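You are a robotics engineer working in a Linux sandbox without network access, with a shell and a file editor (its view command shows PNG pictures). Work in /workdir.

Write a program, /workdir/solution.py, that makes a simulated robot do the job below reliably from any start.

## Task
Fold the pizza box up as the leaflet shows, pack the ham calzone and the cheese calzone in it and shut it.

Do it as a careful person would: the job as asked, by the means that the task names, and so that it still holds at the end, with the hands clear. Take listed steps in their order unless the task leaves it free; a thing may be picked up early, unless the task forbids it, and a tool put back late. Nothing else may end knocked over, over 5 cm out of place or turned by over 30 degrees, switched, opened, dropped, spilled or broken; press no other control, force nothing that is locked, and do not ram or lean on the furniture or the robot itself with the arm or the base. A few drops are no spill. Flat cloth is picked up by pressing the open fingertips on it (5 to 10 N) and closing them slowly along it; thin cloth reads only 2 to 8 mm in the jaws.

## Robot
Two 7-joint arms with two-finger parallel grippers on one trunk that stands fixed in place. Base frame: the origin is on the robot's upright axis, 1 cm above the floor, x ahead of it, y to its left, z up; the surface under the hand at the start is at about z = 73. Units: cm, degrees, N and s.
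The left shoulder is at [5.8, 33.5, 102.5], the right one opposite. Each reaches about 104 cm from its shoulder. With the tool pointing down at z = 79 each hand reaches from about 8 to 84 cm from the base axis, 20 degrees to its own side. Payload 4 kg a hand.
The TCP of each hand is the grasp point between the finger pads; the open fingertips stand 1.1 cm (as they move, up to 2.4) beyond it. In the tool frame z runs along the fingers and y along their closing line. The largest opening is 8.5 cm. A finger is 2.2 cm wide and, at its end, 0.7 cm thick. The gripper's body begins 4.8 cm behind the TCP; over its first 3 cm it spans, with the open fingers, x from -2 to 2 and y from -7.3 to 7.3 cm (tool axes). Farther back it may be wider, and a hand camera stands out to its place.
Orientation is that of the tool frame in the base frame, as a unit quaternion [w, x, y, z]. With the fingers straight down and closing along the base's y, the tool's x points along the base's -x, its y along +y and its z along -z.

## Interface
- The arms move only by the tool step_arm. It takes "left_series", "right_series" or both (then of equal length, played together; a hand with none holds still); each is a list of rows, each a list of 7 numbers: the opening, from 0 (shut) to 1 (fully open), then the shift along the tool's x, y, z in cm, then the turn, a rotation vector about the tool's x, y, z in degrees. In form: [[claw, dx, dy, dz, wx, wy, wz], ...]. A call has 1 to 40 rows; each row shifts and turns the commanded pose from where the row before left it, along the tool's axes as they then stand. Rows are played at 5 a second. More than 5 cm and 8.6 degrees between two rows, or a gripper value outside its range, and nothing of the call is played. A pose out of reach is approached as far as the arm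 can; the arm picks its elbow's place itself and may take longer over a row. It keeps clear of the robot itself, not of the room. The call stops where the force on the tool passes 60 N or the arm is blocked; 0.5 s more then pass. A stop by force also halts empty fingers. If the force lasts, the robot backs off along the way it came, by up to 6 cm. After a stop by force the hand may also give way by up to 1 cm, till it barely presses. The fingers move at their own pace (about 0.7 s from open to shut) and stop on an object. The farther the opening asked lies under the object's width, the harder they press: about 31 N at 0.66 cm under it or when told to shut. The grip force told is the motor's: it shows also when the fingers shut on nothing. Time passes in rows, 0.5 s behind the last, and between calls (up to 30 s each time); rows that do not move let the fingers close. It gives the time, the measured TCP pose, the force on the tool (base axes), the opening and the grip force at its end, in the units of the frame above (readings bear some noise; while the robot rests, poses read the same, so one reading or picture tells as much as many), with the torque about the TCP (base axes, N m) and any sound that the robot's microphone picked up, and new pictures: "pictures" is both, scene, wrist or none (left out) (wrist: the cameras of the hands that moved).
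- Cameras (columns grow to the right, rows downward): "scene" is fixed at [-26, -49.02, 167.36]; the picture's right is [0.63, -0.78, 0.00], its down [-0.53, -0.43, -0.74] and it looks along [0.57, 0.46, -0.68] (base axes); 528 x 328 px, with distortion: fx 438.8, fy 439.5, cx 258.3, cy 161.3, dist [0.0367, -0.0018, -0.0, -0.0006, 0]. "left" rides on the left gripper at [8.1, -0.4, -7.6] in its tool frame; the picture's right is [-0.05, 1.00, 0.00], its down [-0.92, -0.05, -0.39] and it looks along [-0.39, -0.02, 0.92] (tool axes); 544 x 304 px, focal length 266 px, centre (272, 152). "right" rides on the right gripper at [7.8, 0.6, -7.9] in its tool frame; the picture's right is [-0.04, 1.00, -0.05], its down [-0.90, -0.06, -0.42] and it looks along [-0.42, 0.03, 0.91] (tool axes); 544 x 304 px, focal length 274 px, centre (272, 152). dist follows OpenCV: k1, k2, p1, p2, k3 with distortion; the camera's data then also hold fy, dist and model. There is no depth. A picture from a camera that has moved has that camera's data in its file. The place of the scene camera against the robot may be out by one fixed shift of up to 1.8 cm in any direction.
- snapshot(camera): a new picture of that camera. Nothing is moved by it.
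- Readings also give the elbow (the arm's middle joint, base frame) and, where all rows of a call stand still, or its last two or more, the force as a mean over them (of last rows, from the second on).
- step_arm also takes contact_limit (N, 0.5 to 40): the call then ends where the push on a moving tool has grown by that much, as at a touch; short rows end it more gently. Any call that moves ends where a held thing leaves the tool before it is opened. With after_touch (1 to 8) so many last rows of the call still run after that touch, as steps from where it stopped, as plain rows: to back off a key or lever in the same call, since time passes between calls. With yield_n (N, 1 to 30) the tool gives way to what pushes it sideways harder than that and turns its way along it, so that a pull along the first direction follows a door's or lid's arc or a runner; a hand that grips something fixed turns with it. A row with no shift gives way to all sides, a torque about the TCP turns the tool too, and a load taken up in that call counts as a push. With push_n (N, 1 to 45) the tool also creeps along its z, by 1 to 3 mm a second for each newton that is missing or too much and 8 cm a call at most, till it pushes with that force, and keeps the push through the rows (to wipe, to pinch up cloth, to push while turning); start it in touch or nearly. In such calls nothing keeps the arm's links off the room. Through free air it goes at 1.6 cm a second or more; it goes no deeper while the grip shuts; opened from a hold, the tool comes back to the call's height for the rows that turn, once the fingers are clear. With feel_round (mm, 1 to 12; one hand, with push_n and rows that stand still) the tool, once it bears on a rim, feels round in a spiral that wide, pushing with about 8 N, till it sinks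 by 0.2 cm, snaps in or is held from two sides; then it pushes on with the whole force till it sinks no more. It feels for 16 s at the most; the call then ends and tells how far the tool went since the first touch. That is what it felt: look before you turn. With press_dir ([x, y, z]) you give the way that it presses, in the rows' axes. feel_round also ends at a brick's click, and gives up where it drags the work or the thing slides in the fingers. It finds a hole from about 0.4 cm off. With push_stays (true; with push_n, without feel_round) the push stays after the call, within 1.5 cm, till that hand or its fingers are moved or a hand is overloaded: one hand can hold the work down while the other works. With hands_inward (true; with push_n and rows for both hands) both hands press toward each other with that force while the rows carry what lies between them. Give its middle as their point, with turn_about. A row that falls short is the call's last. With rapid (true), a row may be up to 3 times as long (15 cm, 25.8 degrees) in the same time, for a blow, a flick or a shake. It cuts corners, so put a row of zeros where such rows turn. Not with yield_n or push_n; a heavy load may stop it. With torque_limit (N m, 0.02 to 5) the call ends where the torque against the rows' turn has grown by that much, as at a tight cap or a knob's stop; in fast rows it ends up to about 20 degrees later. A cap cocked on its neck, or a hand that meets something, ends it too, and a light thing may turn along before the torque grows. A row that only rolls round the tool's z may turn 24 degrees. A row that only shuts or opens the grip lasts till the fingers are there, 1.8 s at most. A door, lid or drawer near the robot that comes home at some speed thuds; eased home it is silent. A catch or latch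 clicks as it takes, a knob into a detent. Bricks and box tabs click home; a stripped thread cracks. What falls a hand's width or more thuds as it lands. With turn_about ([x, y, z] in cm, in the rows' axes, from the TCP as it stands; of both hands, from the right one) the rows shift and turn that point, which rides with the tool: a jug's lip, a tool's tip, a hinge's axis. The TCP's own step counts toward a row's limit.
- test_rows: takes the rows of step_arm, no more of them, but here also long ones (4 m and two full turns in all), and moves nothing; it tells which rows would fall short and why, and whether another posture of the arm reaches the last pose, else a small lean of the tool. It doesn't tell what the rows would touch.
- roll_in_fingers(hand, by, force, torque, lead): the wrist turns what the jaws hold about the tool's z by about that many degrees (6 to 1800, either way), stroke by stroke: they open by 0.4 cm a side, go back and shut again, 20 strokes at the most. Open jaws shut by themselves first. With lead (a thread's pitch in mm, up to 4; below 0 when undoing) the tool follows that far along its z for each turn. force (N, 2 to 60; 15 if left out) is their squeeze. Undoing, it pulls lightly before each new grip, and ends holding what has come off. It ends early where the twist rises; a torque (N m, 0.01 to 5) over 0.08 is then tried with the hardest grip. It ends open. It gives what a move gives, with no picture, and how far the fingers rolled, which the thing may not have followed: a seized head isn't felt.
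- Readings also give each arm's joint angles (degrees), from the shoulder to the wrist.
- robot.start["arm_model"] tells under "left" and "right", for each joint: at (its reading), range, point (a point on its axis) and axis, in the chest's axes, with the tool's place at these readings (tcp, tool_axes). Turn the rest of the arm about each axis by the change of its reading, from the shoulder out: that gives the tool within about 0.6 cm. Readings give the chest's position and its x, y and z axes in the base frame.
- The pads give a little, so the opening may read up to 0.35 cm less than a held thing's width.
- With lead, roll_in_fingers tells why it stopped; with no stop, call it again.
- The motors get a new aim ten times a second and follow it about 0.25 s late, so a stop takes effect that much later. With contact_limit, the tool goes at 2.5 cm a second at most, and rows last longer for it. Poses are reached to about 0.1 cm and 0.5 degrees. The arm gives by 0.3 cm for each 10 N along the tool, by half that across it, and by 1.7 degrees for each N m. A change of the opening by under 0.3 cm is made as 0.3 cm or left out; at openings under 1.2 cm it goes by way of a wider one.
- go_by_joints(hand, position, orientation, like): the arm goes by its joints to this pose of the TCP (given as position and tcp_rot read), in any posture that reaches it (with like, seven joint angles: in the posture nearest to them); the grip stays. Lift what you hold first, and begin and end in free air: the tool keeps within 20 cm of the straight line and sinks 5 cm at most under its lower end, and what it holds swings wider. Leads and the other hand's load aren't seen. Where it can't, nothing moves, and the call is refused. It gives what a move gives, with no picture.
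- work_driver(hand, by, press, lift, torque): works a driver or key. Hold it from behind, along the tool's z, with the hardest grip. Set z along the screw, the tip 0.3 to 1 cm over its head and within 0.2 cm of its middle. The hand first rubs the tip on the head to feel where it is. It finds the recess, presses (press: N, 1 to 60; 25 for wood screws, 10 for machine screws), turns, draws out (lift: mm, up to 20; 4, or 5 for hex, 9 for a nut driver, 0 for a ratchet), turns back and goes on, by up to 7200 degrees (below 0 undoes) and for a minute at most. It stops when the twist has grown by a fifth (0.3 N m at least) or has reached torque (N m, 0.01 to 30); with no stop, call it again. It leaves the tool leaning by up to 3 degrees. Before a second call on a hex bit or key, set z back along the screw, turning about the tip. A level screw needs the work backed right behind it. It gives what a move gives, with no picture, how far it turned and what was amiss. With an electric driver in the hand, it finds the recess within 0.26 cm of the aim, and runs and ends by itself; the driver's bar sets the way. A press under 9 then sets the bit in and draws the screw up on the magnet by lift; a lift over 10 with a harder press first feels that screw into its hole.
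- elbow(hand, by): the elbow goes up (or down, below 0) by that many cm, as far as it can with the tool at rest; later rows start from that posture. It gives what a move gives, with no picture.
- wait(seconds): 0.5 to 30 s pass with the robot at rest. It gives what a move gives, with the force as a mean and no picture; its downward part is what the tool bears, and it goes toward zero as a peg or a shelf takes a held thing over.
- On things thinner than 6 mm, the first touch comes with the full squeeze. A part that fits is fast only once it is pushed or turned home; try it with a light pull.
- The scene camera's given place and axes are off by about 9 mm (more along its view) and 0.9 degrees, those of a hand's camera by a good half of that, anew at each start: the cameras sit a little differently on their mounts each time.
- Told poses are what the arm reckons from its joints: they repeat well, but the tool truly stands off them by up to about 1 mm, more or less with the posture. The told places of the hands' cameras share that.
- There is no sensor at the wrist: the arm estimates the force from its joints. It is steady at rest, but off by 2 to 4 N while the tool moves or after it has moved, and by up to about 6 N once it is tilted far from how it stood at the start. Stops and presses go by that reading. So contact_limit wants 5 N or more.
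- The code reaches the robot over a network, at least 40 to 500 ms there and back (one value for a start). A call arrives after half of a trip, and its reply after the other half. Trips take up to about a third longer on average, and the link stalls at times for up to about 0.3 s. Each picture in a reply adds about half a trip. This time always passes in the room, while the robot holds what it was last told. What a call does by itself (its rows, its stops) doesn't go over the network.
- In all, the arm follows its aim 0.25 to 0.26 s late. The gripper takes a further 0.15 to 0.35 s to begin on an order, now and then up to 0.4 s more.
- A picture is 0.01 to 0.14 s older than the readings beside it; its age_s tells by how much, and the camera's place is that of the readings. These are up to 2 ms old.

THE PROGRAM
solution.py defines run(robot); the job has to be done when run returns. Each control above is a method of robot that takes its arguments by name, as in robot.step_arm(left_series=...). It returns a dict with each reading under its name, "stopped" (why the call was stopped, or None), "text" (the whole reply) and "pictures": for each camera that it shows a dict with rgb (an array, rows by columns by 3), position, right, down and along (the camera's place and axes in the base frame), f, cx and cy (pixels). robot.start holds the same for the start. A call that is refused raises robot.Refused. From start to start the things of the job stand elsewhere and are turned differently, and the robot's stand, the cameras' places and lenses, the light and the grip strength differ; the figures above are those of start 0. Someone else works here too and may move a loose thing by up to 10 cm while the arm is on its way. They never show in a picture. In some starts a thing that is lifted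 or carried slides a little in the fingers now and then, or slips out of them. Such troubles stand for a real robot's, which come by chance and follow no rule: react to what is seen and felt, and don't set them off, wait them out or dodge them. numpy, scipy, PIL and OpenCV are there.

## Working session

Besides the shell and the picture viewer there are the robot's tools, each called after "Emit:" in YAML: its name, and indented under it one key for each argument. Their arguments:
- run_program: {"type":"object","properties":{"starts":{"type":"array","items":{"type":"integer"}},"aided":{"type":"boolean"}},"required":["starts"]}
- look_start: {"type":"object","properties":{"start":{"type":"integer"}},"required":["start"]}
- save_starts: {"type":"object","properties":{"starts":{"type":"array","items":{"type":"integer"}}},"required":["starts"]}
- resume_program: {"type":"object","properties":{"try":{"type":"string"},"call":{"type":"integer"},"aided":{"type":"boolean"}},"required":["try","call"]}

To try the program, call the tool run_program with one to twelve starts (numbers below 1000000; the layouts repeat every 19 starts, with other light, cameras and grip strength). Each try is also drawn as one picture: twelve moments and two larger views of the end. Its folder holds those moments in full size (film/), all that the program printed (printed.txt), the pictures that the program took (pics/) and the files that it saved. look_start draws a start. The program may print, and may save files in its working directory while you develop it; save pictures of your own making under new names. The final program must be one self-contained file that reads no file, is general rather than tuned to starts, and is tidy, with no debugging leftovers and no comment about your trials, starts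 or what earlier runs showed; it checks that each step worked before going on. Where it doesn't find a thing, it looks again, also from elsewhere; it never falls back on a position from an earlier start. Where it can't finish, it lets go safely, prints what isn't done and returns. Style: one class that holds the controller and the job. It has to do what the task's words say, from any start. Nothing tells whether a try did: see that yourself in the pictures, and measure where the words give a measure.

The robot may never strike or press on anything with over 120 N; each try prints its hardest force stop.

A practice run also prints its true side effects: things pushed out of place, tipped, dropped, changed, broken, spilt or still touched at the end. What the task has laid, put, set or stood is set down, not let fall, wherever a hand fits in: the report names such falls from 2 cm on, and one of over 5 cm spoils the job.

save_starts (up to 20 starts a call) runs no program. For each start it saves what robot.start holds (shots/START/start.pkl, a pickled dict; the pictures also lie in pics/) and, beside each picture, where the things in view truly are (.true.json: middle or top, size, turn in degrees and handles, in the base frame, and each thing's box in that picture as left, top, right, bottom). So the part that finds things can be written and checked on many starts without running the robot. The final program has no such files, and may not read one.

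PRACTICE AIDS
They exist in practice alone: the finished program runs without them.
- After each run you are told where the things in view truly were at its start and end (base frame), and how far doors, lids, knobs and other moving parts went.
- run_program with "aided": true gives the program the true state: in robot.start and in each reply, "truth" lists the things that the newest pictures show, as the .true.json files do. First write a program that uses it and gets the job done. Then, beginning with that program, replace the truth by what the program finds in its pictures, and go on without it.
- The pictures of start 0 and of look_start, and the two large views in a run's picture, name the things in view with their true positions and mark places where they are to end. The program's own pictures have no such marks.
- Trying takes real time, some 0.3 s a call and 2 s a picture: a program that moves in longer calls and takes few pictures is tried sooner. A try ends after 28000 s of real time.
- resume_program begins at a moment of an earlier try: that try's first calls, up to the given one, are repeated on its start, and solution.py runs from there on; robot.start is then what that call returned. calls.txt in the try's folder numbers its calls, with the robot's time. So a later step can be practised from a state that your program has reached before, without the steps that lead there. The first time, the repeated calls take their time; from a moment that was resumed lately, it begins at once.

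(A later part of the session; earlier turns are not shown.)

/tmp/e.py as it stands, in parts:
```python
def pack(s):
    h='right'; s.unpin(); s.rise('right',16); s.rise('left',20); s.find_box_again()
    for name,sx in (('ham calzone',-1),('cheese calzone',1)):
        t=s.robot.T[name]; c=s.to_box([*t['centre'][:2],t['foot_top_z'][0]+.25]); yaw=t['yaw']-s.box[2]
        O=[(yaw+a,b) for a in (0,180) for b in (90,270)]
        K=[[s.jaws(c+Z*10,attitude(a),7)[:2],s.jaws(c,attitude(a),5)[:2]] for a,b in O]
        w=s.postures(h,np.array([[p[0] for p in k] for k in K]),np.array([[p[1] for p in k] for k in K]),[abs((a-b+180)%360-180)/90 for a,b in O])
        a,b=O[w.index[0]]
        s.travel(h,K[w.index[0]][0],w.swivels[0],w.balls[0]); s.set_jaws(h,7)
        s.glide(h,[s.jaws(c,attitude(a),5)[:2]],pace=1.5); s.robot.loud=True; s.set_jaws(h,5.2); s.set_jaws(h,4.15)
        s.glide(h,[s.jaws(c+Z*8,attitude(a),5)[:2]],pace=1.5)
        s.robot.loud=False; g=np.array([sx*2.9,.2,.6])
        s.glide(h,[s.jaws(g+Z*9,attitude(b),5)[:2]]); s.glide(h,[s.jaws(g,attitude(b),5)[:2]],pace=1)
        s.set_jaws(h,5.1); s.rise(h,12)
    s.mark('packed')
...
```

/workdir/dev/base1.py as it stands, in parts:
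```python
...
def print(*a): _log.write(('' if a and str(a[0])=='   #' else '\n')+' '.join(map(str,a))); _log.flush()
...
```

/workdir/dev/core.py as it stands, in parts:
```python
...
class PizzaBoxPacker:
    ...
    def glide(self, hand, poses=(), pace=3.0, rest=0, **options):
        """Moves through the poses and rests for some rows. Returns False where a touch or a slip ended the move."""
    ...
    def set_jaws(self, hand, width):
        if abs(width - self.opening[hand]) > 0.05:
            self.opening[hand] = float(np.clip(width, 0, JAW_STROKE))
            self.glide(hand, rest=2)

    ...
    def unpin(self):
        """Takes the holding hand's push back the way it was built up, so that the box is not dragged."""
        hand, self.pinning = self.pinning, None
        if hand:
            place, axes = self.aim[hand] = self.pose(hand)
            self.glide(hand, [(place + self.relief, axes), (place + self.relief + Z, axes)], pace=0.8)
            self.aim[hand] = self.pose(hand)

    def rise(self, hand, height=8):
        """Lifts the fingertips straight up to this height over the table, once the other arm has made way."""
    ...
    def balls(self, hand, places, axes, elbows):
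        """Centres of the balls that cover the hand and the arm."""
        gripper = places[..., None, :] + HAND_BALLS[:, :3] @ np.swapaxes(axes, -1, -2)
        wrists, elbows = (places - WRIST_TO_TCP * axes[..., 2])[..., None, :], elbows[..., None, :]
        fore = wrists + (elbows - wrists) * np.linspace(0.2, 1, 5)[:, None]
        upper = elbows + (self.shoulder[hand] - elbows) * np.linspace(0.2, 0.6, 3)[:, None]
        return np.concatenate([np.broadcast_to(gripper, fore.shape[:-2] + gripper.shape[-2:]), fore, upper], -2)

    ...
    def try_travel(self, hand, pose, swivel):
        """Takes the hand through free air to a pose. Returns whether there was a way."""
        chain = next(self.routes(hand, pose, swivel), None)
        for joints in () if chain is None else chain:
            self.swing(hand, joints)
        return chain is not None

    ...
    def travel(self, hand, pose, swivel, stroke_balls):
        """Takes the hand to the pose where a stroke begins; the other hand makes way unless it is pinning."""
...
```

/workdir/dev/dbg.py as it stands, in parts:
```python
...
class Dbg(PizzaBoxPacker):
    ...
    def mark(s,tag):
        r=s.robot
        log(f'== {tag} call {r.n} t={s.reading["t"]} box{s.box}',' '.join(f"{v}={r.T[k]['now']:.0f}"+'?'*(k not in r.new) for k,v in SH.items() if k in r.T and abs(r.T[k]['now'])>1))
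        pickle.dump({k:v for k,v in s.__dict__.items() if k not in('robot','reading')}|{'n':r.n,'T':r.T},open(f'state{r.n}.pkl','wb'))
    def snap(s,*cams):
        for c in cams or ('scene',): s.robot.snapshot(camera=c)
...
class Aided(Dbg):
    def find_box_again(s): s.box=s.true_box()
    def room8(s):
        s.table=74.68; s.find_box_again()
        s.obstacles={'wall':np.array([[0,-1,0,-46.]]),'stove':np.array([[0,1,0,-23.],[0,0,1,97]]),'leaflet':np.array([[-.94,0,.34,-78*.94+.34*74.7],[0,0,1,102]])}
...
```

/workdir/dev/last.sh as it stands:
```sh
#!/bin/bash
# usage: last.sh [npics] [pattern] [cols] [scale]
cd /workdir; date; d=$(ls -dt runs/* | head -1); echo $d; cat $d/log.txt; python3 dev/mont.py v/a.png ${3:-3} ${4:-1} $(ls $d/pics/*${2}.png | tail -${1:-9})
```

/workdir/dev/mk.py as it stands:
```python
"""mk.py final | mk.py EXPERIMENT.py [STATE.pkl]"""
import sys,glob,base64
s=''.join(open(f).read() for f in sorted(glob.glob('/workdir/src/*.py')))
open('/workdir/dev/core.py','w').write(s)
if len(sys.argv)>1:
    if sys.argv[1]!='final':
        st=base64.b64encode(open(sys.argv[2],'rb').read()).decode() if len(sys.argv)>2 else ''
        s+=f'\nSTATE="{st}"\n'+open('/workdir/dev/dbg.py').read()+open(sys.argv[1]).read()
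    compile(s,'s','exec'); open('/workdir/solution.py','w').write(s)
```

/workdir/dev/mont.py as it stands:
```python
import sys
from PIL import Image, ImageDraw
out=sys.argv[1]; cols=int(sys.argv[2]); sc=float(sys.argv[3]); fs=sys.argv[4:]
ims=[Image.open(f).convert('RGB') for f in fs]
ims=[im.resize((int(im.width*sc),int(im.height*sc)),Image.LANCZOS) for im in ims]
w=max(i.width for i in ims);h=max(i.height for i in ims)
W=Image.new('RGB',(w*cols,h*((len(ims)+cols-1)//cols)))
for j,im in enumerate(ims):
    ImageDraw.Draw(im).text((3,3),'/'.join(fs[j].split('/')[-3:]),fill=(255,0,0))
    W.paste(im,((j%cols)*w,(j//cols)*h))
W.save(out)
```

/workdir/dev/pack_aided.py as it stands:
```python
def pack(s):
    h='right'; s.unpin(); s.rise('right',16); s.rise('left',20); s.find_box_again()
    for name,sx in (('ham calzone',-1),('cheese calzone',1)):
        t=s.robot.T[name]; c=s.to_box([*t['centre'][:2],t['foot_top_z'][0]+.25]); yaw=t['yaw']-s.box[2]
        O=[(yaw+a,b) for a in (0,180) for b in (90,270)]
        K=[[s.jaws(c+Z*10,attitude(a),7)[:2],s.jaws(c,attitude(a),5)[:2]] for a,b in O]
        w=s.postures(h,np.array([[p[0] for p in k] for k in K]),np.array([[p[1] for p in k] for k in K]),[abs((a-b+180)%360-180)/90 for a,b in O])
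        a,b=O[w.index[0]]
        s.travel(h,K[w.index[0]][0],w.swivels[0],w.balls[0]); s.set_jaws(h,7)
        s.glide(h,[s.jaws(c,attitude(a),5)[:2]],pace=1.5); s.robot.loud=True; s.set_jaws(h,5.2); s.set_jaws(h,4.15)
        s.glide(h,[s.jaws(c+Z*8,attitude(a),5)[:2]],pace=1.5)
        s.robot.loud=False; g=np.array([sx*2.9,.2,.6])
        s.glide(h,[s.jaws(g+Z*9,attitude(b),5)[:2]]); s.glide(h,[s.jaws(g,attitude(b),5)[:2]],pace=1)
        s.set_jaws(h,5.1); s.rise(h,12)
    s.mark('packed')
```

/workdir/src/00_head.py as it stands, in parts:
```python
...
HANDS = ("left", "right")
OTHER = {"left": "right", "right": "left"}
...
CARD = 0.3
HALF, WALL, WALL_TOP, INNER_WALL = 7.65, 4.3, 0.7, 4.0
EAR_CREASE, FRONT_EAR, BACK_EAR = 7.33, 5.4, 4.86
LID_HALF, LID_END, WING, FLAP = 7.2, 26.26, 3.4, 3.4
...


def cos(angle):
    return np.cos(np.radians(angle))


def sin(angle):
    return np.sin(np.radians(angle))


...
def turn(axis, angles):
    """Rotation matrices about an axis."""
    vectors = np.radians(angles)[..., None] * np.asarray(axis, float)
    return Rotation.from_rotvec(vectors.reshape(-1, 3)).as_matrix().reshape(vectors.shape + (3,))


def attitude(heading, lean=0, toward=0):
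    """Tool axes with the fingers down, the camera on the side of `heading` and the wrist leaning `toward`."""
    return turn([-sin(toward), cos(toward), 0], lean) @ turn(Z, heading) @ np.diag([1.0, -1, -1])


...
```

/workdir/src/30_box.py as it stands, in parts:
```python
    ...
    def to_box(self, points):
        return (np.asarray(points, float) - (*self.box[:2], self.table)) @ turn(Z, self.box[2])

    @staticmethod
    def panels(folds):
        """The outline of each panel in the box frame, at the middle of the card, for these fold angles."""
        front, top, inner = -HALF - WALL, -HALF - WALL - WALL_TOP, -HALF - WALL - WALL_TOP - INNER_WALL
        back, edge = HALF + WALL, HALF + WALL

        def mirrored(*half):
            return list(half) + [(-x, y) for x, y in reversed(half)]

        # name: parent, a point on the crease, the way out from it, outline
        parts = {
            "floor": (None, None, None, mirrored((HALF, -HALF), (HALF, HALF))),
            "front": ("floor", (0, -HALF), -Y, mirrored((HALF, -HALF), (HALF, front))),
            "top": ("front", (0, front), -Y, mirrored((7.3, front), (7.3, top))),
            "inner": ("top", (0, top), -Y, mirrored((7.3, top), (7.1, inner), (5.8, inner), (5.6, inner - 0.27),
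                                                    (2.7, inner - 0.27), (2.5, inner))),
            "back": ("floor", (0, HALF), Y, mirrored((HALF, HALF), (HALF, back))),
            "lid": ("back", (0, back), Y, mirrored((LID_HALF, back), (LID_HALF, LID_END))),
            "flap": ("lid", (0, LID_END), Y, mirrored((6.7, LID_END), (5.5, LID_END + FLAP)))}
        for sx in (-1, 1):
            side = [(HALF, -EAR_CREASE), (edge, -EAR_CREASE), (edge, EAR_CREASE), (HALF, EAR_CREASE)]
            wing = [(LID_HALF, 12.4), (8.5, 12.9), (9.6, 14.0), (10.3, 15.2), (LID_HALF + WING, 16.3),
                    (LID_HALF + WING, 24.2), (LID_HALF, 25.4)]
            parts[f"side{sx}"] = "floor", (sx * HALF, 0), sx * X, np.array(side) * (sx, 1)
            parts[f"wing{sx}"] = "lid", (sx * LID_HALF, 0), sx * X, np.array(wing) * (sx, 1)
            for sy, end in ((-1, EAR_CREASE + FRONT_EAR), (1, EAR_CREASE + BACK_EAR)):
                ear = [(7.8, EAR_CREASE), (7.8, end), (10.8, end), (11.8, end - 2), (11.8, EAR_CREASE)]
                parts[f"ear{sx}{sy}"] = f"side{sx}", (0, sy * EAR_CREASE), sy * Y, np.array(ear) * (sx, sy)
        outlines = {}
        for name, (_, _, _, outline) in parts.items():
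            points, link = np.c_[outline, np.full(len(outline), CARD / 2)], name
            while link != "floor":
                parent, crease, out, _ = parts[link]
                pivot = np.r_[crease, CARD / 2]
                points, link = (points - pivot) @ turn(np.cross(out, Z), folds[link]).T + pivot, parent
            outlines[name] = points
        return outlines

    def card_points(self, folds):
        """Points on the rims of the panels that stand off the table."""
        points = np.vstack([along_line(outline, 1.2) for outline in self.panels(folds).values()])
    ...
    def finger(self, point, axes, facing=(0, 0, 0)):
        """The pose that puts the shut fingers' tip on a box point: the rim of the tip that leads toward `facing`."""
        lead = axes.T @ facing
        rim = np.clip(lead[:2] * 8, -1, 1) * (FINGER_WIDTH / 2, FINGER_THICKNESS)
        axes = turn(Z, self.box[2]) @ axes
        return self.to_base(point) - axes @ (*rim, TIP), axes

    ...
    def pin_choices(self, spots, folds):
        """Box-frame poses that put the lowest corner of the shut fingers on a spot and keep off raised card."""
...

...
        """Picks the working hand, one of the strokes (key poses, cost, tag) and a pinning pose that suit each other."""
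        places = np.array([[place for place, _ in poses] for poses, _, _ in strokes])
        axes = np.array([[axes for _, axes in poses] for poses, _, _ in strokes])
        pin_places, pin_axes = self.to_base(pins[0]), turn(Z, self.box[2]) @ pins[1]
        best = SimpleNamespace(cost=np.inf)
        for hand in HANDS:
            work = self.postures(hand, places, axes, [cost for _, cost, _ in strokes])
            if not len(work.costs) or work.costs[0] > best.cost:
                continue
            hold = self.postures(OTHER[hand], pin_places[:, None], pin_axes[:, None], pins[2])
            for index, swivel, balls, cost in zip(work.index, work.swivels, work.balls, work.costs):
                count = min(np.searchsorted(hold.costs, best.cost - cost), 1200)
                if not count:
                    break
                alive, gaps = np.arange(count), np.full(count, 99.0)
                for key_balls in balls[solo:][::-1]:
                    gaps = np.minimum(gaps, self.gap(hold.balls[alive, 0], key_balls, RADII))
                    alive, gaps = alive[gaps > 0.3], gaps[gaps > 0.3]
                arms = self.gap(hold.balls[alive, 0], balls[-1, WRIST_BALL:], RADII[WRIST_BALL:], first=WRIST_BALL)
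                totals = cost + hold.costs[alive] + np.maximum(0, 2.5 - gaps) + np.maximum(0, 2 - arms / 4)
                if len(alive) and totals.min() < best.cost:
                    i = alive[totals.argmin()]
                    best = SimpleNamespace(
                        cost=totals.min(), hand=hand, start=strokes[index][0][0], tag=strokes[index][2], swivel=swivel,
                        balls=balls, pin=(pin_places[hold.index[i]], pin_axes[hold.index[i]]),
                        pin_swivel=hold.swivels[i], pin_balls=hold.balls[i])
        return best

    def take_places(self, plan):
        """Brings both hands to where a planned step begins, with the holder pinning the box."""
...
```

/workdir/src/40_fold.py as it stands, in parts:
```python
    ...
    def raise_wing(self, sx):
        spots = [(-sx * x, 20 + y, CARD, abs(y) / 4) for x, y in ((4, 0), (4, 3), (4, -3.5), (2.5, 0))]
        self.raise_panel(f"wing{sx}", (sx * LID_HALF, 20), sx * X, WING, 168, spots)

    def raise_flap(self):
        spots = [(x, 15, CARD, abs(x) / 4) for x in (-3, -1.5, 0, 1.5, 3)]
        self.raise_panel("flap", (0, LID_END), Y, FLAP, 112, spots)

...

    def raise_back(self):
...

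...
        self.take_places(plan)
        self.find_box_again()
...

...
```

```bash
cd /workdir
python3 - <<'E'
s=open('src/40_fold.py').read()
s=s.replace("sx * X, WING, 96, spots)","sx * X, WING, 168, spots)").replace("Y, FLAP, 185, spots)","Y, FLAP, 112, spots)")
s=s[:s.index('    def raise_back')]+'''    @staticmethod
    def on_lid(back, lid, far, deep):
        """The box point that lies `far` along the lid and `deep` on its inner side, for these fold angles."""
        return (0, HALF, CARD / 2) + turn(X, back) @ (Y * WALL + turn(X, lid) @ (0, far, deep))

    def crease_back(self):
        """Takes a wing in the jaws and swings the lid and the back wall up as one piece."""
        def holding(sx, axes, angle, back_off=0.0):
            axes = turn(X, min(angle, 40)) @ axes
            return self.finger(self.on_lid(angle, 0, 6.7, 1.2) + X * sx * (LID_HALF + 0.05) - axes[:, 2] * back_off, axes)

        strokes = [([holding(sx, attitude(heading, lean, 90), *key) for key in ((0, 7), (0,), (55,), (30, 6))],
                    0, (sx, attitude(heading, lean, 90))) for sx, heading, lean in product((-1, 1), (90, 270), (10, 20))]
        spots = [(x, y, CARD, 0) for x, y in product((-3.5, 0, 3.5), (-2.5, 1))]
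        plan = self.plan_pair(strokes, self.pin_choices(spots, [self.folds | {"back": 90}]))
        self.take_places(plan)
        self.find_box_again()
        hand, (sx, axes) = plan.hand, plan.tag
        self.set_jaws(hand, 2.5)
        self.glide(hand, [holding(sx, axes, 0, 6), holding(sx, axes, 0)], pace=1.5)
        self.set_jaws(hand, 0)
        self.glide(hand, [holding(sx, axes, angle) for angle in np.linspace(0, 55, 12)], rest=5)
        self.glide(hand, [holding(sx, axes, angle) for angle in np.linspace(55, 27, 6)])
        self.set_jaws(hand, 2.5)
        self.glide(hand, [holding(sx, axes, 27, 7)])
        self.folds["back"] = 22

    def raise_back(self):
        """Pushes the lid from behind until the back wall stands and the lid's own crease is broken."""
        def behind(axes, angle, under, off=0.0):
            point = self.on_lid(min(angle, 90), max(angle - 90, 0), LID - under * (angle > 90), -CARD / 2)
            return self.finger(point + Y * off - Z * under * (angle <= 90), axes, -Y)

        keys = (20, -8, 3), (20, 3.5, 3), (90, 2), (140, 2)
        strokes = [([behind(attitude(heading), *key) for key in keys], 0, attitude(heading)) for heading in (90, 270)]
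        spots = [(x, -7.3, WALL + CARD, abs(x) / 8) for x in (-3, 0, 3)]
        plan = self.plan_pair(strokes, self.pin_choices(spots, [self.folds | {"back": 90, "lid": 50}]))
        self.take_places(plan)
        self.find_box_again()
        hand, axes = plan.hand, plan.tag
        self.glide(hand, [behind(axes, *keys[1])])
        self.glide(hand, [behind(axes, a, np.interp(a, (20, 60), (3.5, 2))) for a in range(20, 141, 5)], pace=1, rest=10)
        self.glide(hand, [*(behind(axes, a, 2) for a in range(130, 50, -10)), behind(axes, 55, -6)], pace=1.5)
        self.folds.update(back=48, lid=25)

    def shut_lid(self):
        """Leads the lid down by its flap and tucks that in, while the other hand backs the box."""
        def on_flap(axes, back, lid, flap, far, rim, shift=(0, 0, 0)):
            point = self.on_lid(back, lid, LID + far * cos(flap) + CARD / 2 * sin(flap), far * sin(flap) - CARD / 2 * cos(flap))
            return self.finger(point + shift, axes, rim * Y)

        lead = (44, 16, 57, 2.3, -1), (58, 28, 57, 2.4, -1), (72, 34, 57, 2.6, -1), (86, 39, 57, 1.2, 1), (90, 50, 60, 2.2, 1)
        tuck = [(90, lid, flap, 2.2, 1, (0, ahead, 0)) for lid, flap, ahead in
                ((50, 60, -0.4), (56, 72, -0.1), (63, 86, 0.1), (72, 104, 0.2), (80, 104, 0.2))]
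        strokes = [([on_flap(attitude(heading), *key) for key in (lead[0], lead[-1], tuck[-1])], 0, attitude(heading))
                   for heading in (90, 270)]
        stops = [self.finger((0, HALF + CARD / 2 - 0.4, 3.4), attitude(heading, lean, 90), -Y)
                 for heading, lean in product((90, 270), (3, 15))]
        self.unpin()
        for hand in HANDS:
            self.rise(hand)
            self.set_jaws(hand, 0)
        pins = self.to_box([place for place, _ in stops]), turn(Z, -self.box[2]) @ [axes for _, axes in stops], np.zeros(4)
        plan = self.plan_pair(strokes, pins, solo=1)
        hand, axes, (place, stop_axes) = plan.hand, plan.tag, plan.pin
        self.travel(hand, plan.start, plan.swivel, plan.balls)
        self.mark('ready'); self.robot.loud = True
        for key in lead:
            self.glide(hand, [on_flap(axes, *key)], pace=0.6, pictures='scene')
        self.try_travel(OTHER[hand], (place + Z * 8 - stop_axes[:, 2], stop_axes), plan.pin_swivel)
        back = turn(Z, self.box[2]) @ Y * 2
        self.glide(OTHER[hand], [(place + back + Z * 5, stop_axes), (place + back, stop_axes), plan.pin], pace=0.8)
        self.mark('backed')
        for key in tuck:
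            self.glide(hand, [on_flap(axes, *key)], pace=0.4, pictures='scene')
        self.glide(hand, [self.finger((0, y, z), axes, Y) for y, z in ((-7.8, 4.9), (-7.8, 9), (-3.5, 9))], pace=0.8, pictures='scene')
        self.glide(hand, [self.finger((0, -3.8, 4.3), axes, Y)], pace=0.4, rest=5)
        self.glide(OTHER[hand], [(place + back, stop_axes)], pace=0.8)
        for each in HANDS:
            self.rise(each, 14)
'''
open('src/40_fold.py','w').write(s)
s=open('src/30_box.py').read().replace("def plan_pair(self, strokes, pins):","def plan_pair(self, strokes, pins, solo=0):").replace("in balls[::-1]:","in balls[solo:][::-1]:")
open('src/30_box.py','w').write(s)
s=open('src/00_head.py').read().replace("7.2, 26.26, 3.4, 3.4\n","7.2, 26.26, 3.4, 3.4\nLID = LID_END - HALF - WALL\n")
open('src/00_head.py','w').write(s)
E
sed -i 's/s.set_jaws(h,4.2)/s.robot.loud=True; s.set_jaws(h,5.2); s.set_jaws(h,4.15)/; s/        g=np.array/        s.robot.loud=False; g=np.array/' dev/pack_aided.py
cat dev/pack_aided.py - > /tmp/e.py <<'E'
def main(robot):
    s=Aided(robot); s.room8()
    s.raise_flap(); s.mark('flap'); s.crease_back(); s.mark('crease'); s.raise_back(); s.snap(); s.mark('back')
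    pack(s); s.find_box_again(); s.shut_lid(); s.robot.wait(seconds=30); s.snap(); s.mark('end')
E
python3 dev/mk.py /tmp/e.py runs/037_start8/state172.pkl
```

```text
(no output)
```

Emit:
resume_program:
  try: "037_start8"
  call: 172
  aided: true

```text
start 8: the program ran to its end; ended at 584 s after 86 calls; force stops 0; side effects: none; picture: runs/047_start8/film.png
truly, at the start (base frame, cm): pizza box middle [40.5, 12.3, 74.8], turned -89.0 degrees; ham calzone middle [53.9, -9.2, 77.0], turned 110.0 degrees; pizza box inside top [40.7, 12.3, 75.0], turned -89.0 degrees; cheese calzone middle [43.9, -10.2, 77.0], turned -165.0 degrees; baking board middle [49.1, -10.7, 75.2], turned -89.0 degrees; pizza box left back ear middle [50.2, 22.2, 74.8], turned to 0.0 degrees (shut 90.0, open 0.0); pizza box back wall middle [50.4, 12.4, 74.8], turned to -0.0 degrees (shut 90.0, open 0.0); pizza box left lid wing middle [59.8, 21.4, 74.8], turned to 0.0 degrees (shut 90.0, open 0.0); pizza box left side middle [40.4, 22.1, 74.8], turned to 0.0 degrees (shut 90.0, open 0.0); pizza box lid middle [59.7, 12.6, 74.8], turned to -0.0 degrees (shut 90.0, open 0.0); pizza box right back ear middle [50.4, 2.7, 74.8], turned to 0.0 degrees (shut 90.0, open 0.0); pizza box right lid wing middle [60.1, 3.7, 74.8], turned to 0.0 degrees (shut 90.0, open 0.0); pizza box lid flap middle [68.5, 12.7, 74.8], turned to 0.0 degrees (shut 90.0, open 0.0); pizza box right side middle [40.7, 2.5, 74.8], turned to 0.0 degrees (shut 90.0, open 0.0); pizza box left front ear middle [30.4, 22.0, 74.8], turned to -0.0 degrees (shut 90.0, open 0.0); pizza box front wall middle [30.7, 12.2, 74.8], turned to -0.0 degrees (shut 90.0, open 0.0)
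truly, at the end (base frame, cm): pizza box middle [38.1, 12.6, 74.8], turned -84.0 degrees; ham calzone middle [38.3, 15.0, 76.2], turned -179.0 degrees; pizza box inside top [38.3, 12.6, 75.0], turned -84.0 degrees; cheese calzone middle [38.3, 9.1, 76.2], turned -178.0 degrees; pizza box lid flap middle [45.5, 13.4, 92.9], turned to 68.0 degrees (shut 90.0, open 0.0); pizza box lid middle [47.8, 13.6, 85.3], turned to 44.1 degrees (shut 90.0, open 0.0); pizza box right lid wing middle [46.9, 6.2, 85.4], turned to 87.3 degrees (shut 90.0, open 0.0); pizza box left lid wing middle [45.4, 20.6, 85.4], turned to 87.8 degrees (shut 90.0, open 0.0); pizza box wall top middle [30.8, 11.8, 79.1], turned to 92.8 degrees (shut 90.0, open 0.0); pizza box front wall middle [30.5, 11.8, 77.0], turned to 89.3 degrees (shut 90.0, open 0.0); pizza box back wall middle [47.1, 13.5, 76.5], turned to 51.2 degrees (shut 90.0, open 0.0); pizza box right back ear middle [46.1, 8.2, 77.0], turned to 87.0 degrees (shut 90.0, open 0.0); pizza box left back ear middle [45.0, 18.5, 77.0], turned to 87.0 degrees (shut 90.0, open 0.0); pizza box left side middle [37.3, 20.2, 77.0], turned to 90.2 degrees (shut 90.0, open 0.0); pizza box right side middle [38.9, 5.0, 77.0], turned to 90.2 degrees (shut 90.0, open 0.0); baking board middle [49.1, -10.7, 75.2], turned -89.0 degrees
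truly, parts that move: pizza box left back ear turns from 90 (shut) to 0 (open) degrees: 0 at the start, -54.7 to 152.3 on the way, 87 at the end; pizza box back wall turns from 90 (shut) to 0 (open) degrees: -0 at the start, -0.8 to 90.6 on the way, 51.2 at the end; pizza box left lid wing turns from 90 (shut) to 0 (open) degrees: 0 at the start, 0 to 156.9 on the way, 87.8 at the end; pizza box left side turns from 90 (shut) to 0 (open) degrees: 0 at the start, 0 to 153.6 on the way, 90.2 at the end; pizza box lid turns from 90 (shut) to 0 (open) degrees: -0 at the start, -11.7 to 82.4 on the way, 44.1 at the end; pizza box right back ear turns from 90 (shut) to 0 (open) degrees: 0 at the start, -45.8 to 151.3 on the way, 87 at the end; pizza box right lid wing turns from 90 (shut) to 0 (open) degrees: 0 at the start, 0 to 155.3 on the way, 87.3 at the end; pizza box lid flap turns from 90 (shut) to 0 (open) degrees: 0 at the start, 0 to 126.7 on the way, 68 at the end
```

```bash
cd /workdir && dev/last.sh 12 scene
```

```text
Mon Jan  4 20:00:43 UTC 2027
runs/047_start8
== flap call 187 t=403.0 box[ 38.2  11.9 -88.8] LS=90 RS=90 LFE=90? RFE=90? LBE=82 RBE=82 FW=89? WT=93 IW=86 LW=88 RW=87 FL=57
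== crease call 201 t=428.8 box[ 38.2  11.9 -88.9] LS=89 RS=89 LFE=90? RFE=90? LBE=82 RBE=82 FW=89 WT=92 IW=87 BW=22 LW=88 RW=87 FL=57
== back call 214 t=465.9 box[ 38.2  11.9 -88.7] LS=90 RS=90 LFE=90? RFE=90? LBE=86 RBE=86 FW=90 WT=94 IW=86? BW=46 LID=23 LW=88 RW=87 FL=58
220 step t=477.6 r[21.5 15.3  1.3] F[-1  2  0] w5.24 g0  #  
221 step t=479.0 r[21.5 15.3  1.2] F[0 2 1] w4.32 g4  #  
222 step t=480.9 r[21.5 15.2  9.2] F[-1  0 -1] w4.28 g4  # ham[ 53.9  -9.2  84.9 110.    0. ] 
231 step t=497.9 r[22.3  5.2  1.3] F[-1  2 -1] w5.2 g0  #  
232 step t=500.1 r[22.2  5.2  1.2] F[-1  2 -1] w4.2 g6  #  {'stopped': 'stopped in row 2 (right hand): the held thing left the tool; the commanded pose is now the measured one'}
233 step t=501.9 r[22.2  5.2  9.2] F[-1  0 -1] w4.12 g3  # che[  43.9  -10.2   85.  -164.     0. ] 
== packed call 237 t=509.6 box[ 38.2  11.9 -88.7] LS=90 RS=90 LFE=90? RFE=90? LBE=86 RBE=86 FW=89 WT=93 IW=86? BW=43 LID=22 LW=88 RW=87 FL=58
== ready call 240 t=514.1 box[ 38.3  12.6 -84. ] LS=90 RS=90 LFE=90? RFE=90? LBE=86 RBE=86 FW=89 WT=93 IW=86? BW=43 LID=22 LW=88 RW=87 FL=58
241 step t=514.9 l[ 0.  18.1 17.7] F[1 0 1]  #  
242 step t=518.3 l[-0.  10.2 19.6] F[-1  1  0]  # BW=57 LID=28 FL=60 
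243 step t=521.1 l[ 0.   3.7 18.9] F[ 0 -1  1]  # LBE=88 RBE=88 BW=70 LID=34 FL=64 
244 step t=524.1 l[-0.  -2.5 16.2] F[1 1 1]  # BW=82 LID=42 
245 step t=526.5 l[-0.  -6.5 12.9] F[1 0 2]  # LBE=90 RBE=90 BW=91 LID=48 FL=66 
246 step t=533.6 r[0.1 8.5 3.2] F[0 3 0]  # LID=47 FL=74 piz[ 38.   12.5  74.8 -84.    0. ] ham[  38.1   14.9   76.2 -179.     0. ] che[  38.2    9.    76.2 -178.     0. ] 
== backed call 246 t=533.6 box[ 38.3  12.6 -84. ] LS=90 RS=90 LFE=90? RFE=90? LBE=90 RBE=90 FW=89 WT=93 IW=86? BW=91 LID=47 LW=88 RW=87 FL=74
247 step t=534.6 l[-0.  -6.9 13. ] F[0 0 2]  # FL=69 
248 step t=536.2 l[-0.  -7.2 11.2] F[0 0 2]  # LID=53 FL=84 
249 step t=538.0 l[-0.  -7.4  9.1] F[ 1 -2  1]  # LID=60 FL=98 
250 step t=540.1 l[ 0.  -7.2  6.7] F[ 0 -4  3]  # BW=87 LID=73 FL=110 
251 step t=541.7 l[-0.  -7.6  4.7] F[ 1 -6  3]  # LID=82 FL=102 
252 step t=545.1 l[-0.  -4.9  9.2] F[  1 -10   7]  # BW=79 LID=64 FL=127 piz[ 37.6  12.5  74.9 -84.    0. ] ham[  37.7   14.8   76.3 -179.     0. ] che[  37.8    9.    76.3 -178.     1. ] 
253 step t=549.1 l[-0.1 -6.   4.6] F[  1 -26  12]  # BW=85 LID=79 FL=107 piz[ 39.3  12.5  74.8 -86.    0. ] ham[ 39.4  14.8  76.2 179.    0. ] che[ 39.3   9.   76.2 180.    0. ] 
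254 step t=550.3 r[ 0.2 10.8  3.1] F[ 1  7 -1]  # piz[ 39.9  12.7  74.8 -85.    0. ] ham[  40.    15.    76.2 -179.     0. ] che[  40.     9.2   76.2 -179.     0. ] 
255 step t=551.8 l[-0.1 -5.3 13.9] F[ 1  0 -1]  # LBE=88 RBE=88 BW=67 LID=45 FL=68 piz[ 38.4  12.6  74.8 -84.    0. ] ham[  38.5   15.    76.2 -179.     0. ] che[  38.6    9.1   76.2 -178.     0. ] 
256 step t=553.2 r[ 0.1 10.4 14. ] F[ 0  1 -1]  # BW=51 piz[ 38.1  12.6  74.8 -84.    0. ] ham[  38.3   15.    76.2 -179.     0. ] che[  38.3    9.1   76.2 -178.     0. ] 
257 wait t=583.8  #  
258 snap t=None  #  
== end call 258 t=553.2 box[ 38.3  12.6 -84. ] LS=90 RS=90 LFE=90? RFE=90? LBE=87 RBE=87 FW=89 WT=93 IW=86? BW=51 LID=44 LW=88 RW=87 FL=68
```

```bash
cd /workdir && cat > /tmp/e.py <<'E'
def main(robot):
    self=s=Aided(robot); box=s.box; s.room8(); s.box=box
    hand='left'; axes=turn(Z,-box[2])@s.aim[hand][1]
    def on_flap(back, lid, flap, far, rim, shift=(0, 0, 0)):
        point = self.on_lid(back, lid, LID + far * cos(flap) + CARD / 2 * sin(flap), far * sin(flap) - CARD / 2 * cos(flap))
        return self.finger(point + shift, axes, rim * Y)
    for d in (2.0,1.1):
        s.robot.loud=False
        tuck = [(90, lid, flap, d, 1, (0, ahead, 0)) for lid, flap, ahead in ((50, 60, -0.4), (56, 72, -0.1), (63, 86, 0.1), (72, 104, 0.2), (80 if d>2 else 89-4*d, 100, 0.2))]
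        s.glide(hand,[on_flap(*k) for k in tuck[:3]],pace=.4); s.robot.loud=True
        for k in tuck[3:]: s.glide(hand,[on_flap(*k)],pace=.4)
        s.mark('tucked'); s.snap('right')
        p,R=s.aim[hand]; y=turn(Z,box[2])@Y
        for o in (.2,.4,.6,.8,1.0,1.4,2): s.glide(hand,[(p-y*o,R)],pace=.1,rest=2)
        s.robot.wait(seconds=5)
        if s.robot.T['lid']['now']>78: break
        s.glide(hand,[(p-y*5,R),(p-y*5+Z*18,R)])
        q=s.aim['right']; s.glide('right',[(q[0]+y*12,q[1])])
        s.glide(hand,[on_flap(50,40,60,2,-1,Z*3),on_flap(50,40,60,2,-1),on_flap(72,45,60,1.5,1),on_flap(90,50,60,1.1,1)],pace=.8)
        s.glide('right',[(q[0]+y,q[1])]); s.glide('right',[q],pace=.5)
    self.glide(hand, [self.finger((0, y, z), axes, Y) for y, z in ((-8.5, 9), (-3.5, 9))], pace=0.8)
    self.glide(hand, [self.finger((0, -3.8, 4.3), axes, Y)], pace=0.4, rest=5)
    q=s.aim['right']; s.glide('right',[(q[0]+y*2,q[1])])
    for each in HANDS: self.rise(each, 14)
    s.robot.wait(seconds=30); s.snap(); s.mark('end')
E
python3 dev/mk.py /tmp/e.py runs/047_start8/state246.pkl
```

```text
(no output)
```

Emit:
resume_program:
  try: "047_start8"
  call: 246
  aided: true

```text
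start 8: the program ran to its end; ended at 599 s after 19 calls; force stops 0; side effects: none; picture: runs/048_start8/film.png
truly, at the start (base frame, cm): pizza box middle [40.5, 12.3, 74.8], turned -89.0 degrees; ham calzone middle [53.9, -9.2, 77.0], turned 110.0 degrees; pizza box inside top [40.7, 12.3, 75.0], turned -89.0 degrees; cheese calzone middle [43.9, -10.2, 77.0], turned -165.0 degrees; baking board middle [49.1, -10.7, 75.2], turned -89.0 degrees; pizza box left back ear middle [50.2, 22.2, 74.8], turned to 0.0 degrees (shut 90.0, open 0.0); pizza box back wall middle [50.4, 12.4, 74.8], turned to -0.0 degrees (shut 90.0, open 0.0); pizza box left lid wing middle [59.8, 21.4, 74.8], turned to 0.0 degrees (shut 90.0, open 0.0); pizza box left side middle [40.4, 22.1, 74.8], turned to 0.0 degrees (shut 90.0, open 0.0); pizza box lid middle [59.7, 12.6, 74.8], turned to -0.0 degrees (shut 90.0, open 0.0); pizza box right back ear middle [50.4, 2.7, 74.8], turned to 0.0 degrees (shut 90.0, open 0.0); pizza box right lid wing middle [60.1, 3.7, 74.8], turned to 0.0 degrees (shut 90.0, open 0.0); pizza box lid flap middle [68.5, 12.7, 74.8], turned to 0.0 degrees (shut 90.0, open 0.0); pizza box right side middle [40.7, 2.5, 74.8], turned to 0.0 degrees (shut 90.0, open 0.0); pizza box left front ear middle [30.4, 22.0, 74.8], turned to -0.0 degrees (shut 90.0, open 0.0); pizza box front wall middle [30.7, 12.2, 74.8], turned to -0.0 degrees (shut 90.0, open 0.0)
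truly, at the end (base frame, cm): ham calzone middle [37.7, 14.8, 76.2], turned -178.0 degrees; pizza box wall top middle [30.4, 11.7, 79.1], turned to 92.8 degrees (shut 90.0, open 0.0); pizza box lid middle [38.4, 12.6, 78.9], turned to 94.7 degrees (shut 90.0, open 0.0); pizza box lid flap middle [31.2, 11.8, 76.9], turned to 84.8 degrees (shut 90.0, open 0.0); pizza box inner wall middle [30.7, 11.8, 77.0], turned to 86.3 degrees (shut 90.0, open 0.0); pizza box front wall middle [30.0, 11.7, 77.0], turned to 89.3 degrees (shut 90.0, open 0.0); pizza box back wall middle [45.4, 13.3, 77.0], turned to 87.2 degrees (shut 90.0, open 0.0); pizza box right lid wing middle [38.9, 5.3, 77.3], turned to 87.5 degrees (shut 90.0, open 0.0); pizza box left lid wing middle [37.4, 19.8, 77.3], turned to 87.6 degrees (shut 90.0, open 0.0); pizza box right side middle [38.5, 4.9, 77.0], turned to 89.6 degrees (shut 90.0, open 0.0); pizza box left side middle [36.9, 20.1, 77.0], turned to 89.7 degrees (shut 90.0, open 0.0); baking board middle [49.1, -10.7, 75.2], turned -89.0 degrees; box leaflet middle [92.9, 12.4, 87.9], turned -93.0 degrees
truly, parts that move: pizza box left back ear turns from 90 (shut) to 0 (open) degrees: 0 at the start, 0 to 90 on the way, 89.3 at the end; pizza box back wall turns from 90 (shut) to 0 (open) degrees: -0 at the start, -0.1 to 90.6 on the way, 87.2 at the end; pizza box left lid wing turns from 90 (shut) to 0 (open) degrees: 0 at the start, 0 to 89.9 on the way, 87.6 at the end; pizza box left side turns from 90 (shut) to 0 (open) degrees: 0 at the start, 0 to 89.8 on the way, 89.7 at the end; pizza box lid turns from 90 (shut) to 0 (open) degrees: -0 at the start, -11.7 to 94.7 on the way, 94.7 at the end; pizza box right back ear turns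 from 90 (shut) to 0 (open) degrees: 0 at the start, 0 to 90 on the way, 89.3 at the end; pizza box right lid wing turns from 90 (shut) to 0 (open) degrees: 0 at the start, 0 to 87.5 on the way, 87.5 at the end; pizza box lid flap turns from 90 (shut) to 0 (open) degrees: 0 at the start, 0 to 109.9 on the way, 84.8 at the end
```

```bash
cd /workdir && dev/last.sh 6
```

```text
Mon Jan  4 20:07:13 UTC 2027
runs/048_start8
248 step t=538.6 l[ 0.  -7.2  6.8] F[ 1 -4  2]  # BW=87 LID=73 FL=110 
249 step t=540.4 l[ 0.  -7.7  4.6] F[ 0 -6  2]  # LID=83 FL=101 
== tucked call 249 t=540.4 box[ 38.3  12.6 -84. ] LS=90 RS=90 LFE=90? RFE=90? LBE=89 RBE=89 FW=89 WT=93 IW=86 BW=86 LID=83 LW=88 RW=87 FL=101
250 snap t=None  #  
251 step t=542.1 l[-0.  -7.8  4.6] F[ 0 -4  2]  #  
252 step t=543.5 l[-0.  -7.9  4.6] F[-1 -3  1]  # piz[ 37.8  12.5  74.8 -84.    0. ] 
253 step t=545.0 l[-0.1 -8.1  4.6] F[ 0 -2  1]  # FL=98 ham[  37.8   14.8   76.2 -179.     0. ] che[  37.9    9.    76.2 -178.     0. ] 
254 step t=546.7 l[ 0.  -8.2  4.6] F[-1 -1  0]  # FL=94 
255 step t=548.1 l[ 0.  -8.4  4.6] F[ 0 -1  0]  # FL=90 
256 step t=549.9 l[-0.  -8.8  4.6] F[-1  1  0]  #  
257 step t=552.2 l[ 0.  -9.5  4.6] F[0 0 0]  #  
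258 wait t=557.8  #  
259 step t=561.0 l[-0.  -4.6  8.9] F[ 1 -1  0]  #  
260 step t=564.9 l[ 0.  -4.9  4.2] F[0 1 2]  # LID=95 FL=85 
261 step t=565.7 r[-0.  10.4  3.1] F[ 0 -1 -1]  #  
262 step t=567.2 l[ 0.  -5.  13.9] F[0 0 0]  #  
263 step t=568.8 r[ 0.  10.4 14.1] F[-1  2  0]  #  
264 wait t=599.4  #  
265 snap t=None  #  
== end call 265 t=568.8 box[ 38.3  12.6 -84. ] LS=90 RS=90 LFE=90? RFE=90? LBE=89? RBE=89? FW=89 WT=93 IW=86? BW=87 LID=95 LW=88 RW=88 FL=85
```

View /workdir/v/a.png

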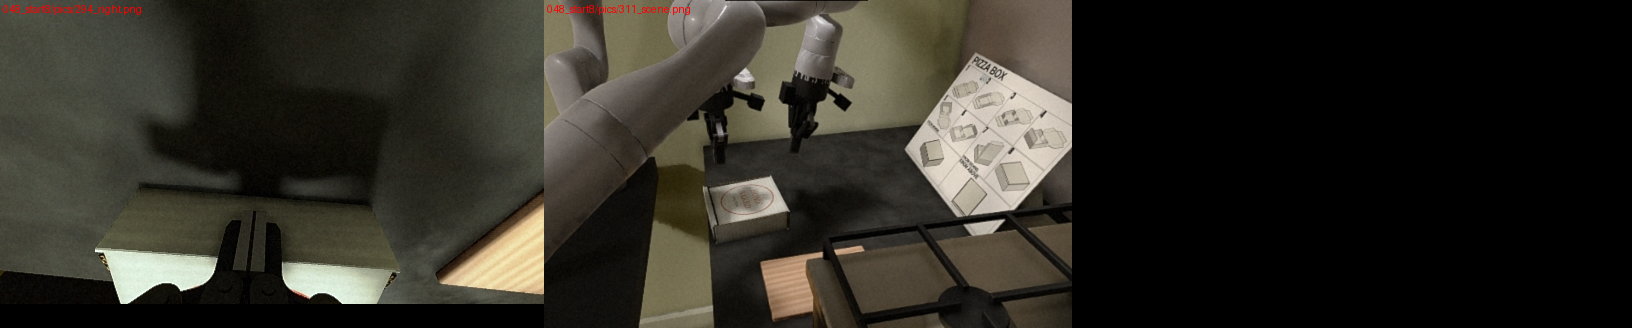

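```bash
cd /workdir
grep -E "^2(1[4-9]|2|3|40)" runs/047_start8/all.txt | cut -c1-170; python3 - <<'E'
from PIL import Image
a=Image.open('/workdir/runs/048_start8/film.png'); print(a.size)
E
```

```text
214 snap t=None  #  
215 step t=467.8 r[-0.4 -6.2  6.4] F[ 0  1 -2]  # WT=93 
216 step t=469.1 r[-0.3 -6.2 16.1] F[-1 -1 -2]  #  
217 go_b t=472.5 r[21.5 15.2 10.5] F[ 1  0 -2] gaps 7.6/6.6/11.1 7.6/6.6/12.9 #  
218 step t=474.3 r[21.5 15.2 11.3] F[ 1  0 -2] w7.04 g0  #  
219 step t=476.2 r[21.5 15.3  1.8] F[-1  2  0] w7.04 g0  #  
220 step t=477.6 r[21.5 15.3  1.3] F[-1  2  0] w5.24 g0  #  
221 step t=479.0 r[21.5 15.3  1.2] F[0 2 1] w4.32 g4  #  
222 step t=480.9 r[21.5 15.2  9.2] F[-1  0 -1] w4.28 g4  # ham[ 53.9  -9.2  84.9 110.    0. ] 
223 step t=483.5 r[-2.9  0.3  9.4] F[ 0  0 -2] w4.28 g3  # BW=43 piz[ 38.3  12.7  74.8 -84.    0. ] ham[  38.4   14.8   85.2 -178.     0. ] 
224 step t=485.9 r[-2.9  0.2  0.5] F[0 0 1] w4.32 g4  # ham[  38.3   14.9   76.2 -178.     0. ] 
225 step t=487.2 r[-2.9  0.2  0.6] F[0 1 0] w5.08 g0  #  
226 step t=488.8 r[-2.9  0.2 12.3] F[1 2 0] w5.08 g0  #  
227 go_b t=491.9 r[22.3  5.2 15.8] F[ 0  1 -2] w5.08 g0 gaps 4.8/3.0/12.5 4.8/4.8/16.7 #  
228 go_b t=493.1 r[22.3  5.2 10.8] F[ 0  1 -1] w5.08 g0 gaps 12.5/12.2/12.4 16.7/16.7/17.3 #  
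229 step t=494.5 r[22.3  5.2 11.2] F[ 0  2 -1] w7.0 g0  #  
230 step t=496.5 r[22.2  5.2  1.8] F[-1  2 -1] w7.0 g0  #  
231 step t=497.9 r[22.3  5.2  1.3] F[-1  2 -1] w5.2 g0  #  
232 step t=500.1 r[22.2  5.2  1.2] F[-1  2 -1] w4.2 g6  #  {'stopped': 'stopped in row 2 (right hand): the held thing left the tool; the commanded pose is now the measure
233 step t=501.9 r[22.2  5.2  9.2] F[-1  0 -1] w4.12 g3  # che[  43.9  -10.2   85.  -164.     0. ] 
234 step t=503.9 r[2.8 0.2 9.5] F[ 0  1 -2] w4.12 g3  # che[  38.4    9.2   85.2 -178.     1. ] 
235 step t=506.3 r[2.8 0.2 0.4] F[ 0  1 -1] w4.12 g3  # che[  38.5    9.1   76.2 -178.     0. ] 
236 step t=508.0 r[2.8 0.2 0.6] F[ 0  0 -1] w5.08 g0  #  
237 step t=509.6 r[ 2.8  0.3 12.3] F[ 0  2 -1] w5.08 g0  #  
238 step t=511.2 r[ 3.4 -0.2 12. ] F[ 0  2 -1]  #  
239 go_b t=512.7 r[14.4  6.2 11.6] F[-1  2 -1] gaps 5.8/3.9/4.3 6.8/6.8/8.6 #  
240 go_b t=514.1 l[ 0.  18.1 17.7] F[1 0 1] gaps 4.3/4.3/5.5 8.5/8.5/8.7 #  
(1280, 1000)
```

```bash
cd /workdir && cat > /tmp/t.py <<'E'
import sys; sys.path.insert(0,'dev')
from tr import *
rows=[]
for i in range(19):
    ims=[cv2.imread(f'shots/{i}/pics/000_{c}.png') for c in ('scene','left','right')]
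    r=np.hstack([cv2.resize(m,(int(m.shape[1]*186/m.shape[0]) if k else 300,186),interpolation=cv2.INTER_AREA) for k,m in enumerate(ims)])[:,:960]
    r=np.pad(r,((0,0),(0,970-r.shape[1]),(0,0)))
    cv2.putText(r,str(i),(3,18),0,.7,(0,0,255),2); rows.append(r)
    print(i,[m.shape[:2] for m in ims],end=' ')
rows.append(rows[0]*0)
cv2.imwrite('v/a.png',np.hstack([np.vstack(rows[:10]),np.vstack(rows[10:])]))
E
python3 /tmp/t.py
```

```text
0 [(328, 528), (304, 544), (304, 544)] 1 [(328, 528), (304, 544), (304, 544)] 2 [(328, 528), (304, 544), (304, 544)] 3 [(328, 528), (304, 544), (304, 544)] 4 [(328, 528), (304, 544), (304, 544)] 5 [(328, 528), (304, 544), (304, 544)] 6 [(328, 528), (304, 544), (304, 544)] 7 [(328, 528), (304, 544), (304, 544)] 8 [(328, 528), (304, 544), (304, 544)] 9 [(328, 528), (304, 544), (304, 544)] 10 [(328, 528), (304, 544), (304, 544)] 11 [(328, 528), (304, 544), (304, 544)] 12 [(328, 528), (304, 544), (304, 544)] 13 [(328, 528), (304, 544), (304, 544)] 14 [(328, 528), (304, 544), (304, 544)] 15 [(328, 528), (304, 544), (304, 544)] 16 [(328, 528), (304, 544), (304, 544)] 17 [(328, 528), (304, 544), (304, 544)] 18 [(328, 528), (304, 544), (304, 544)] 
```

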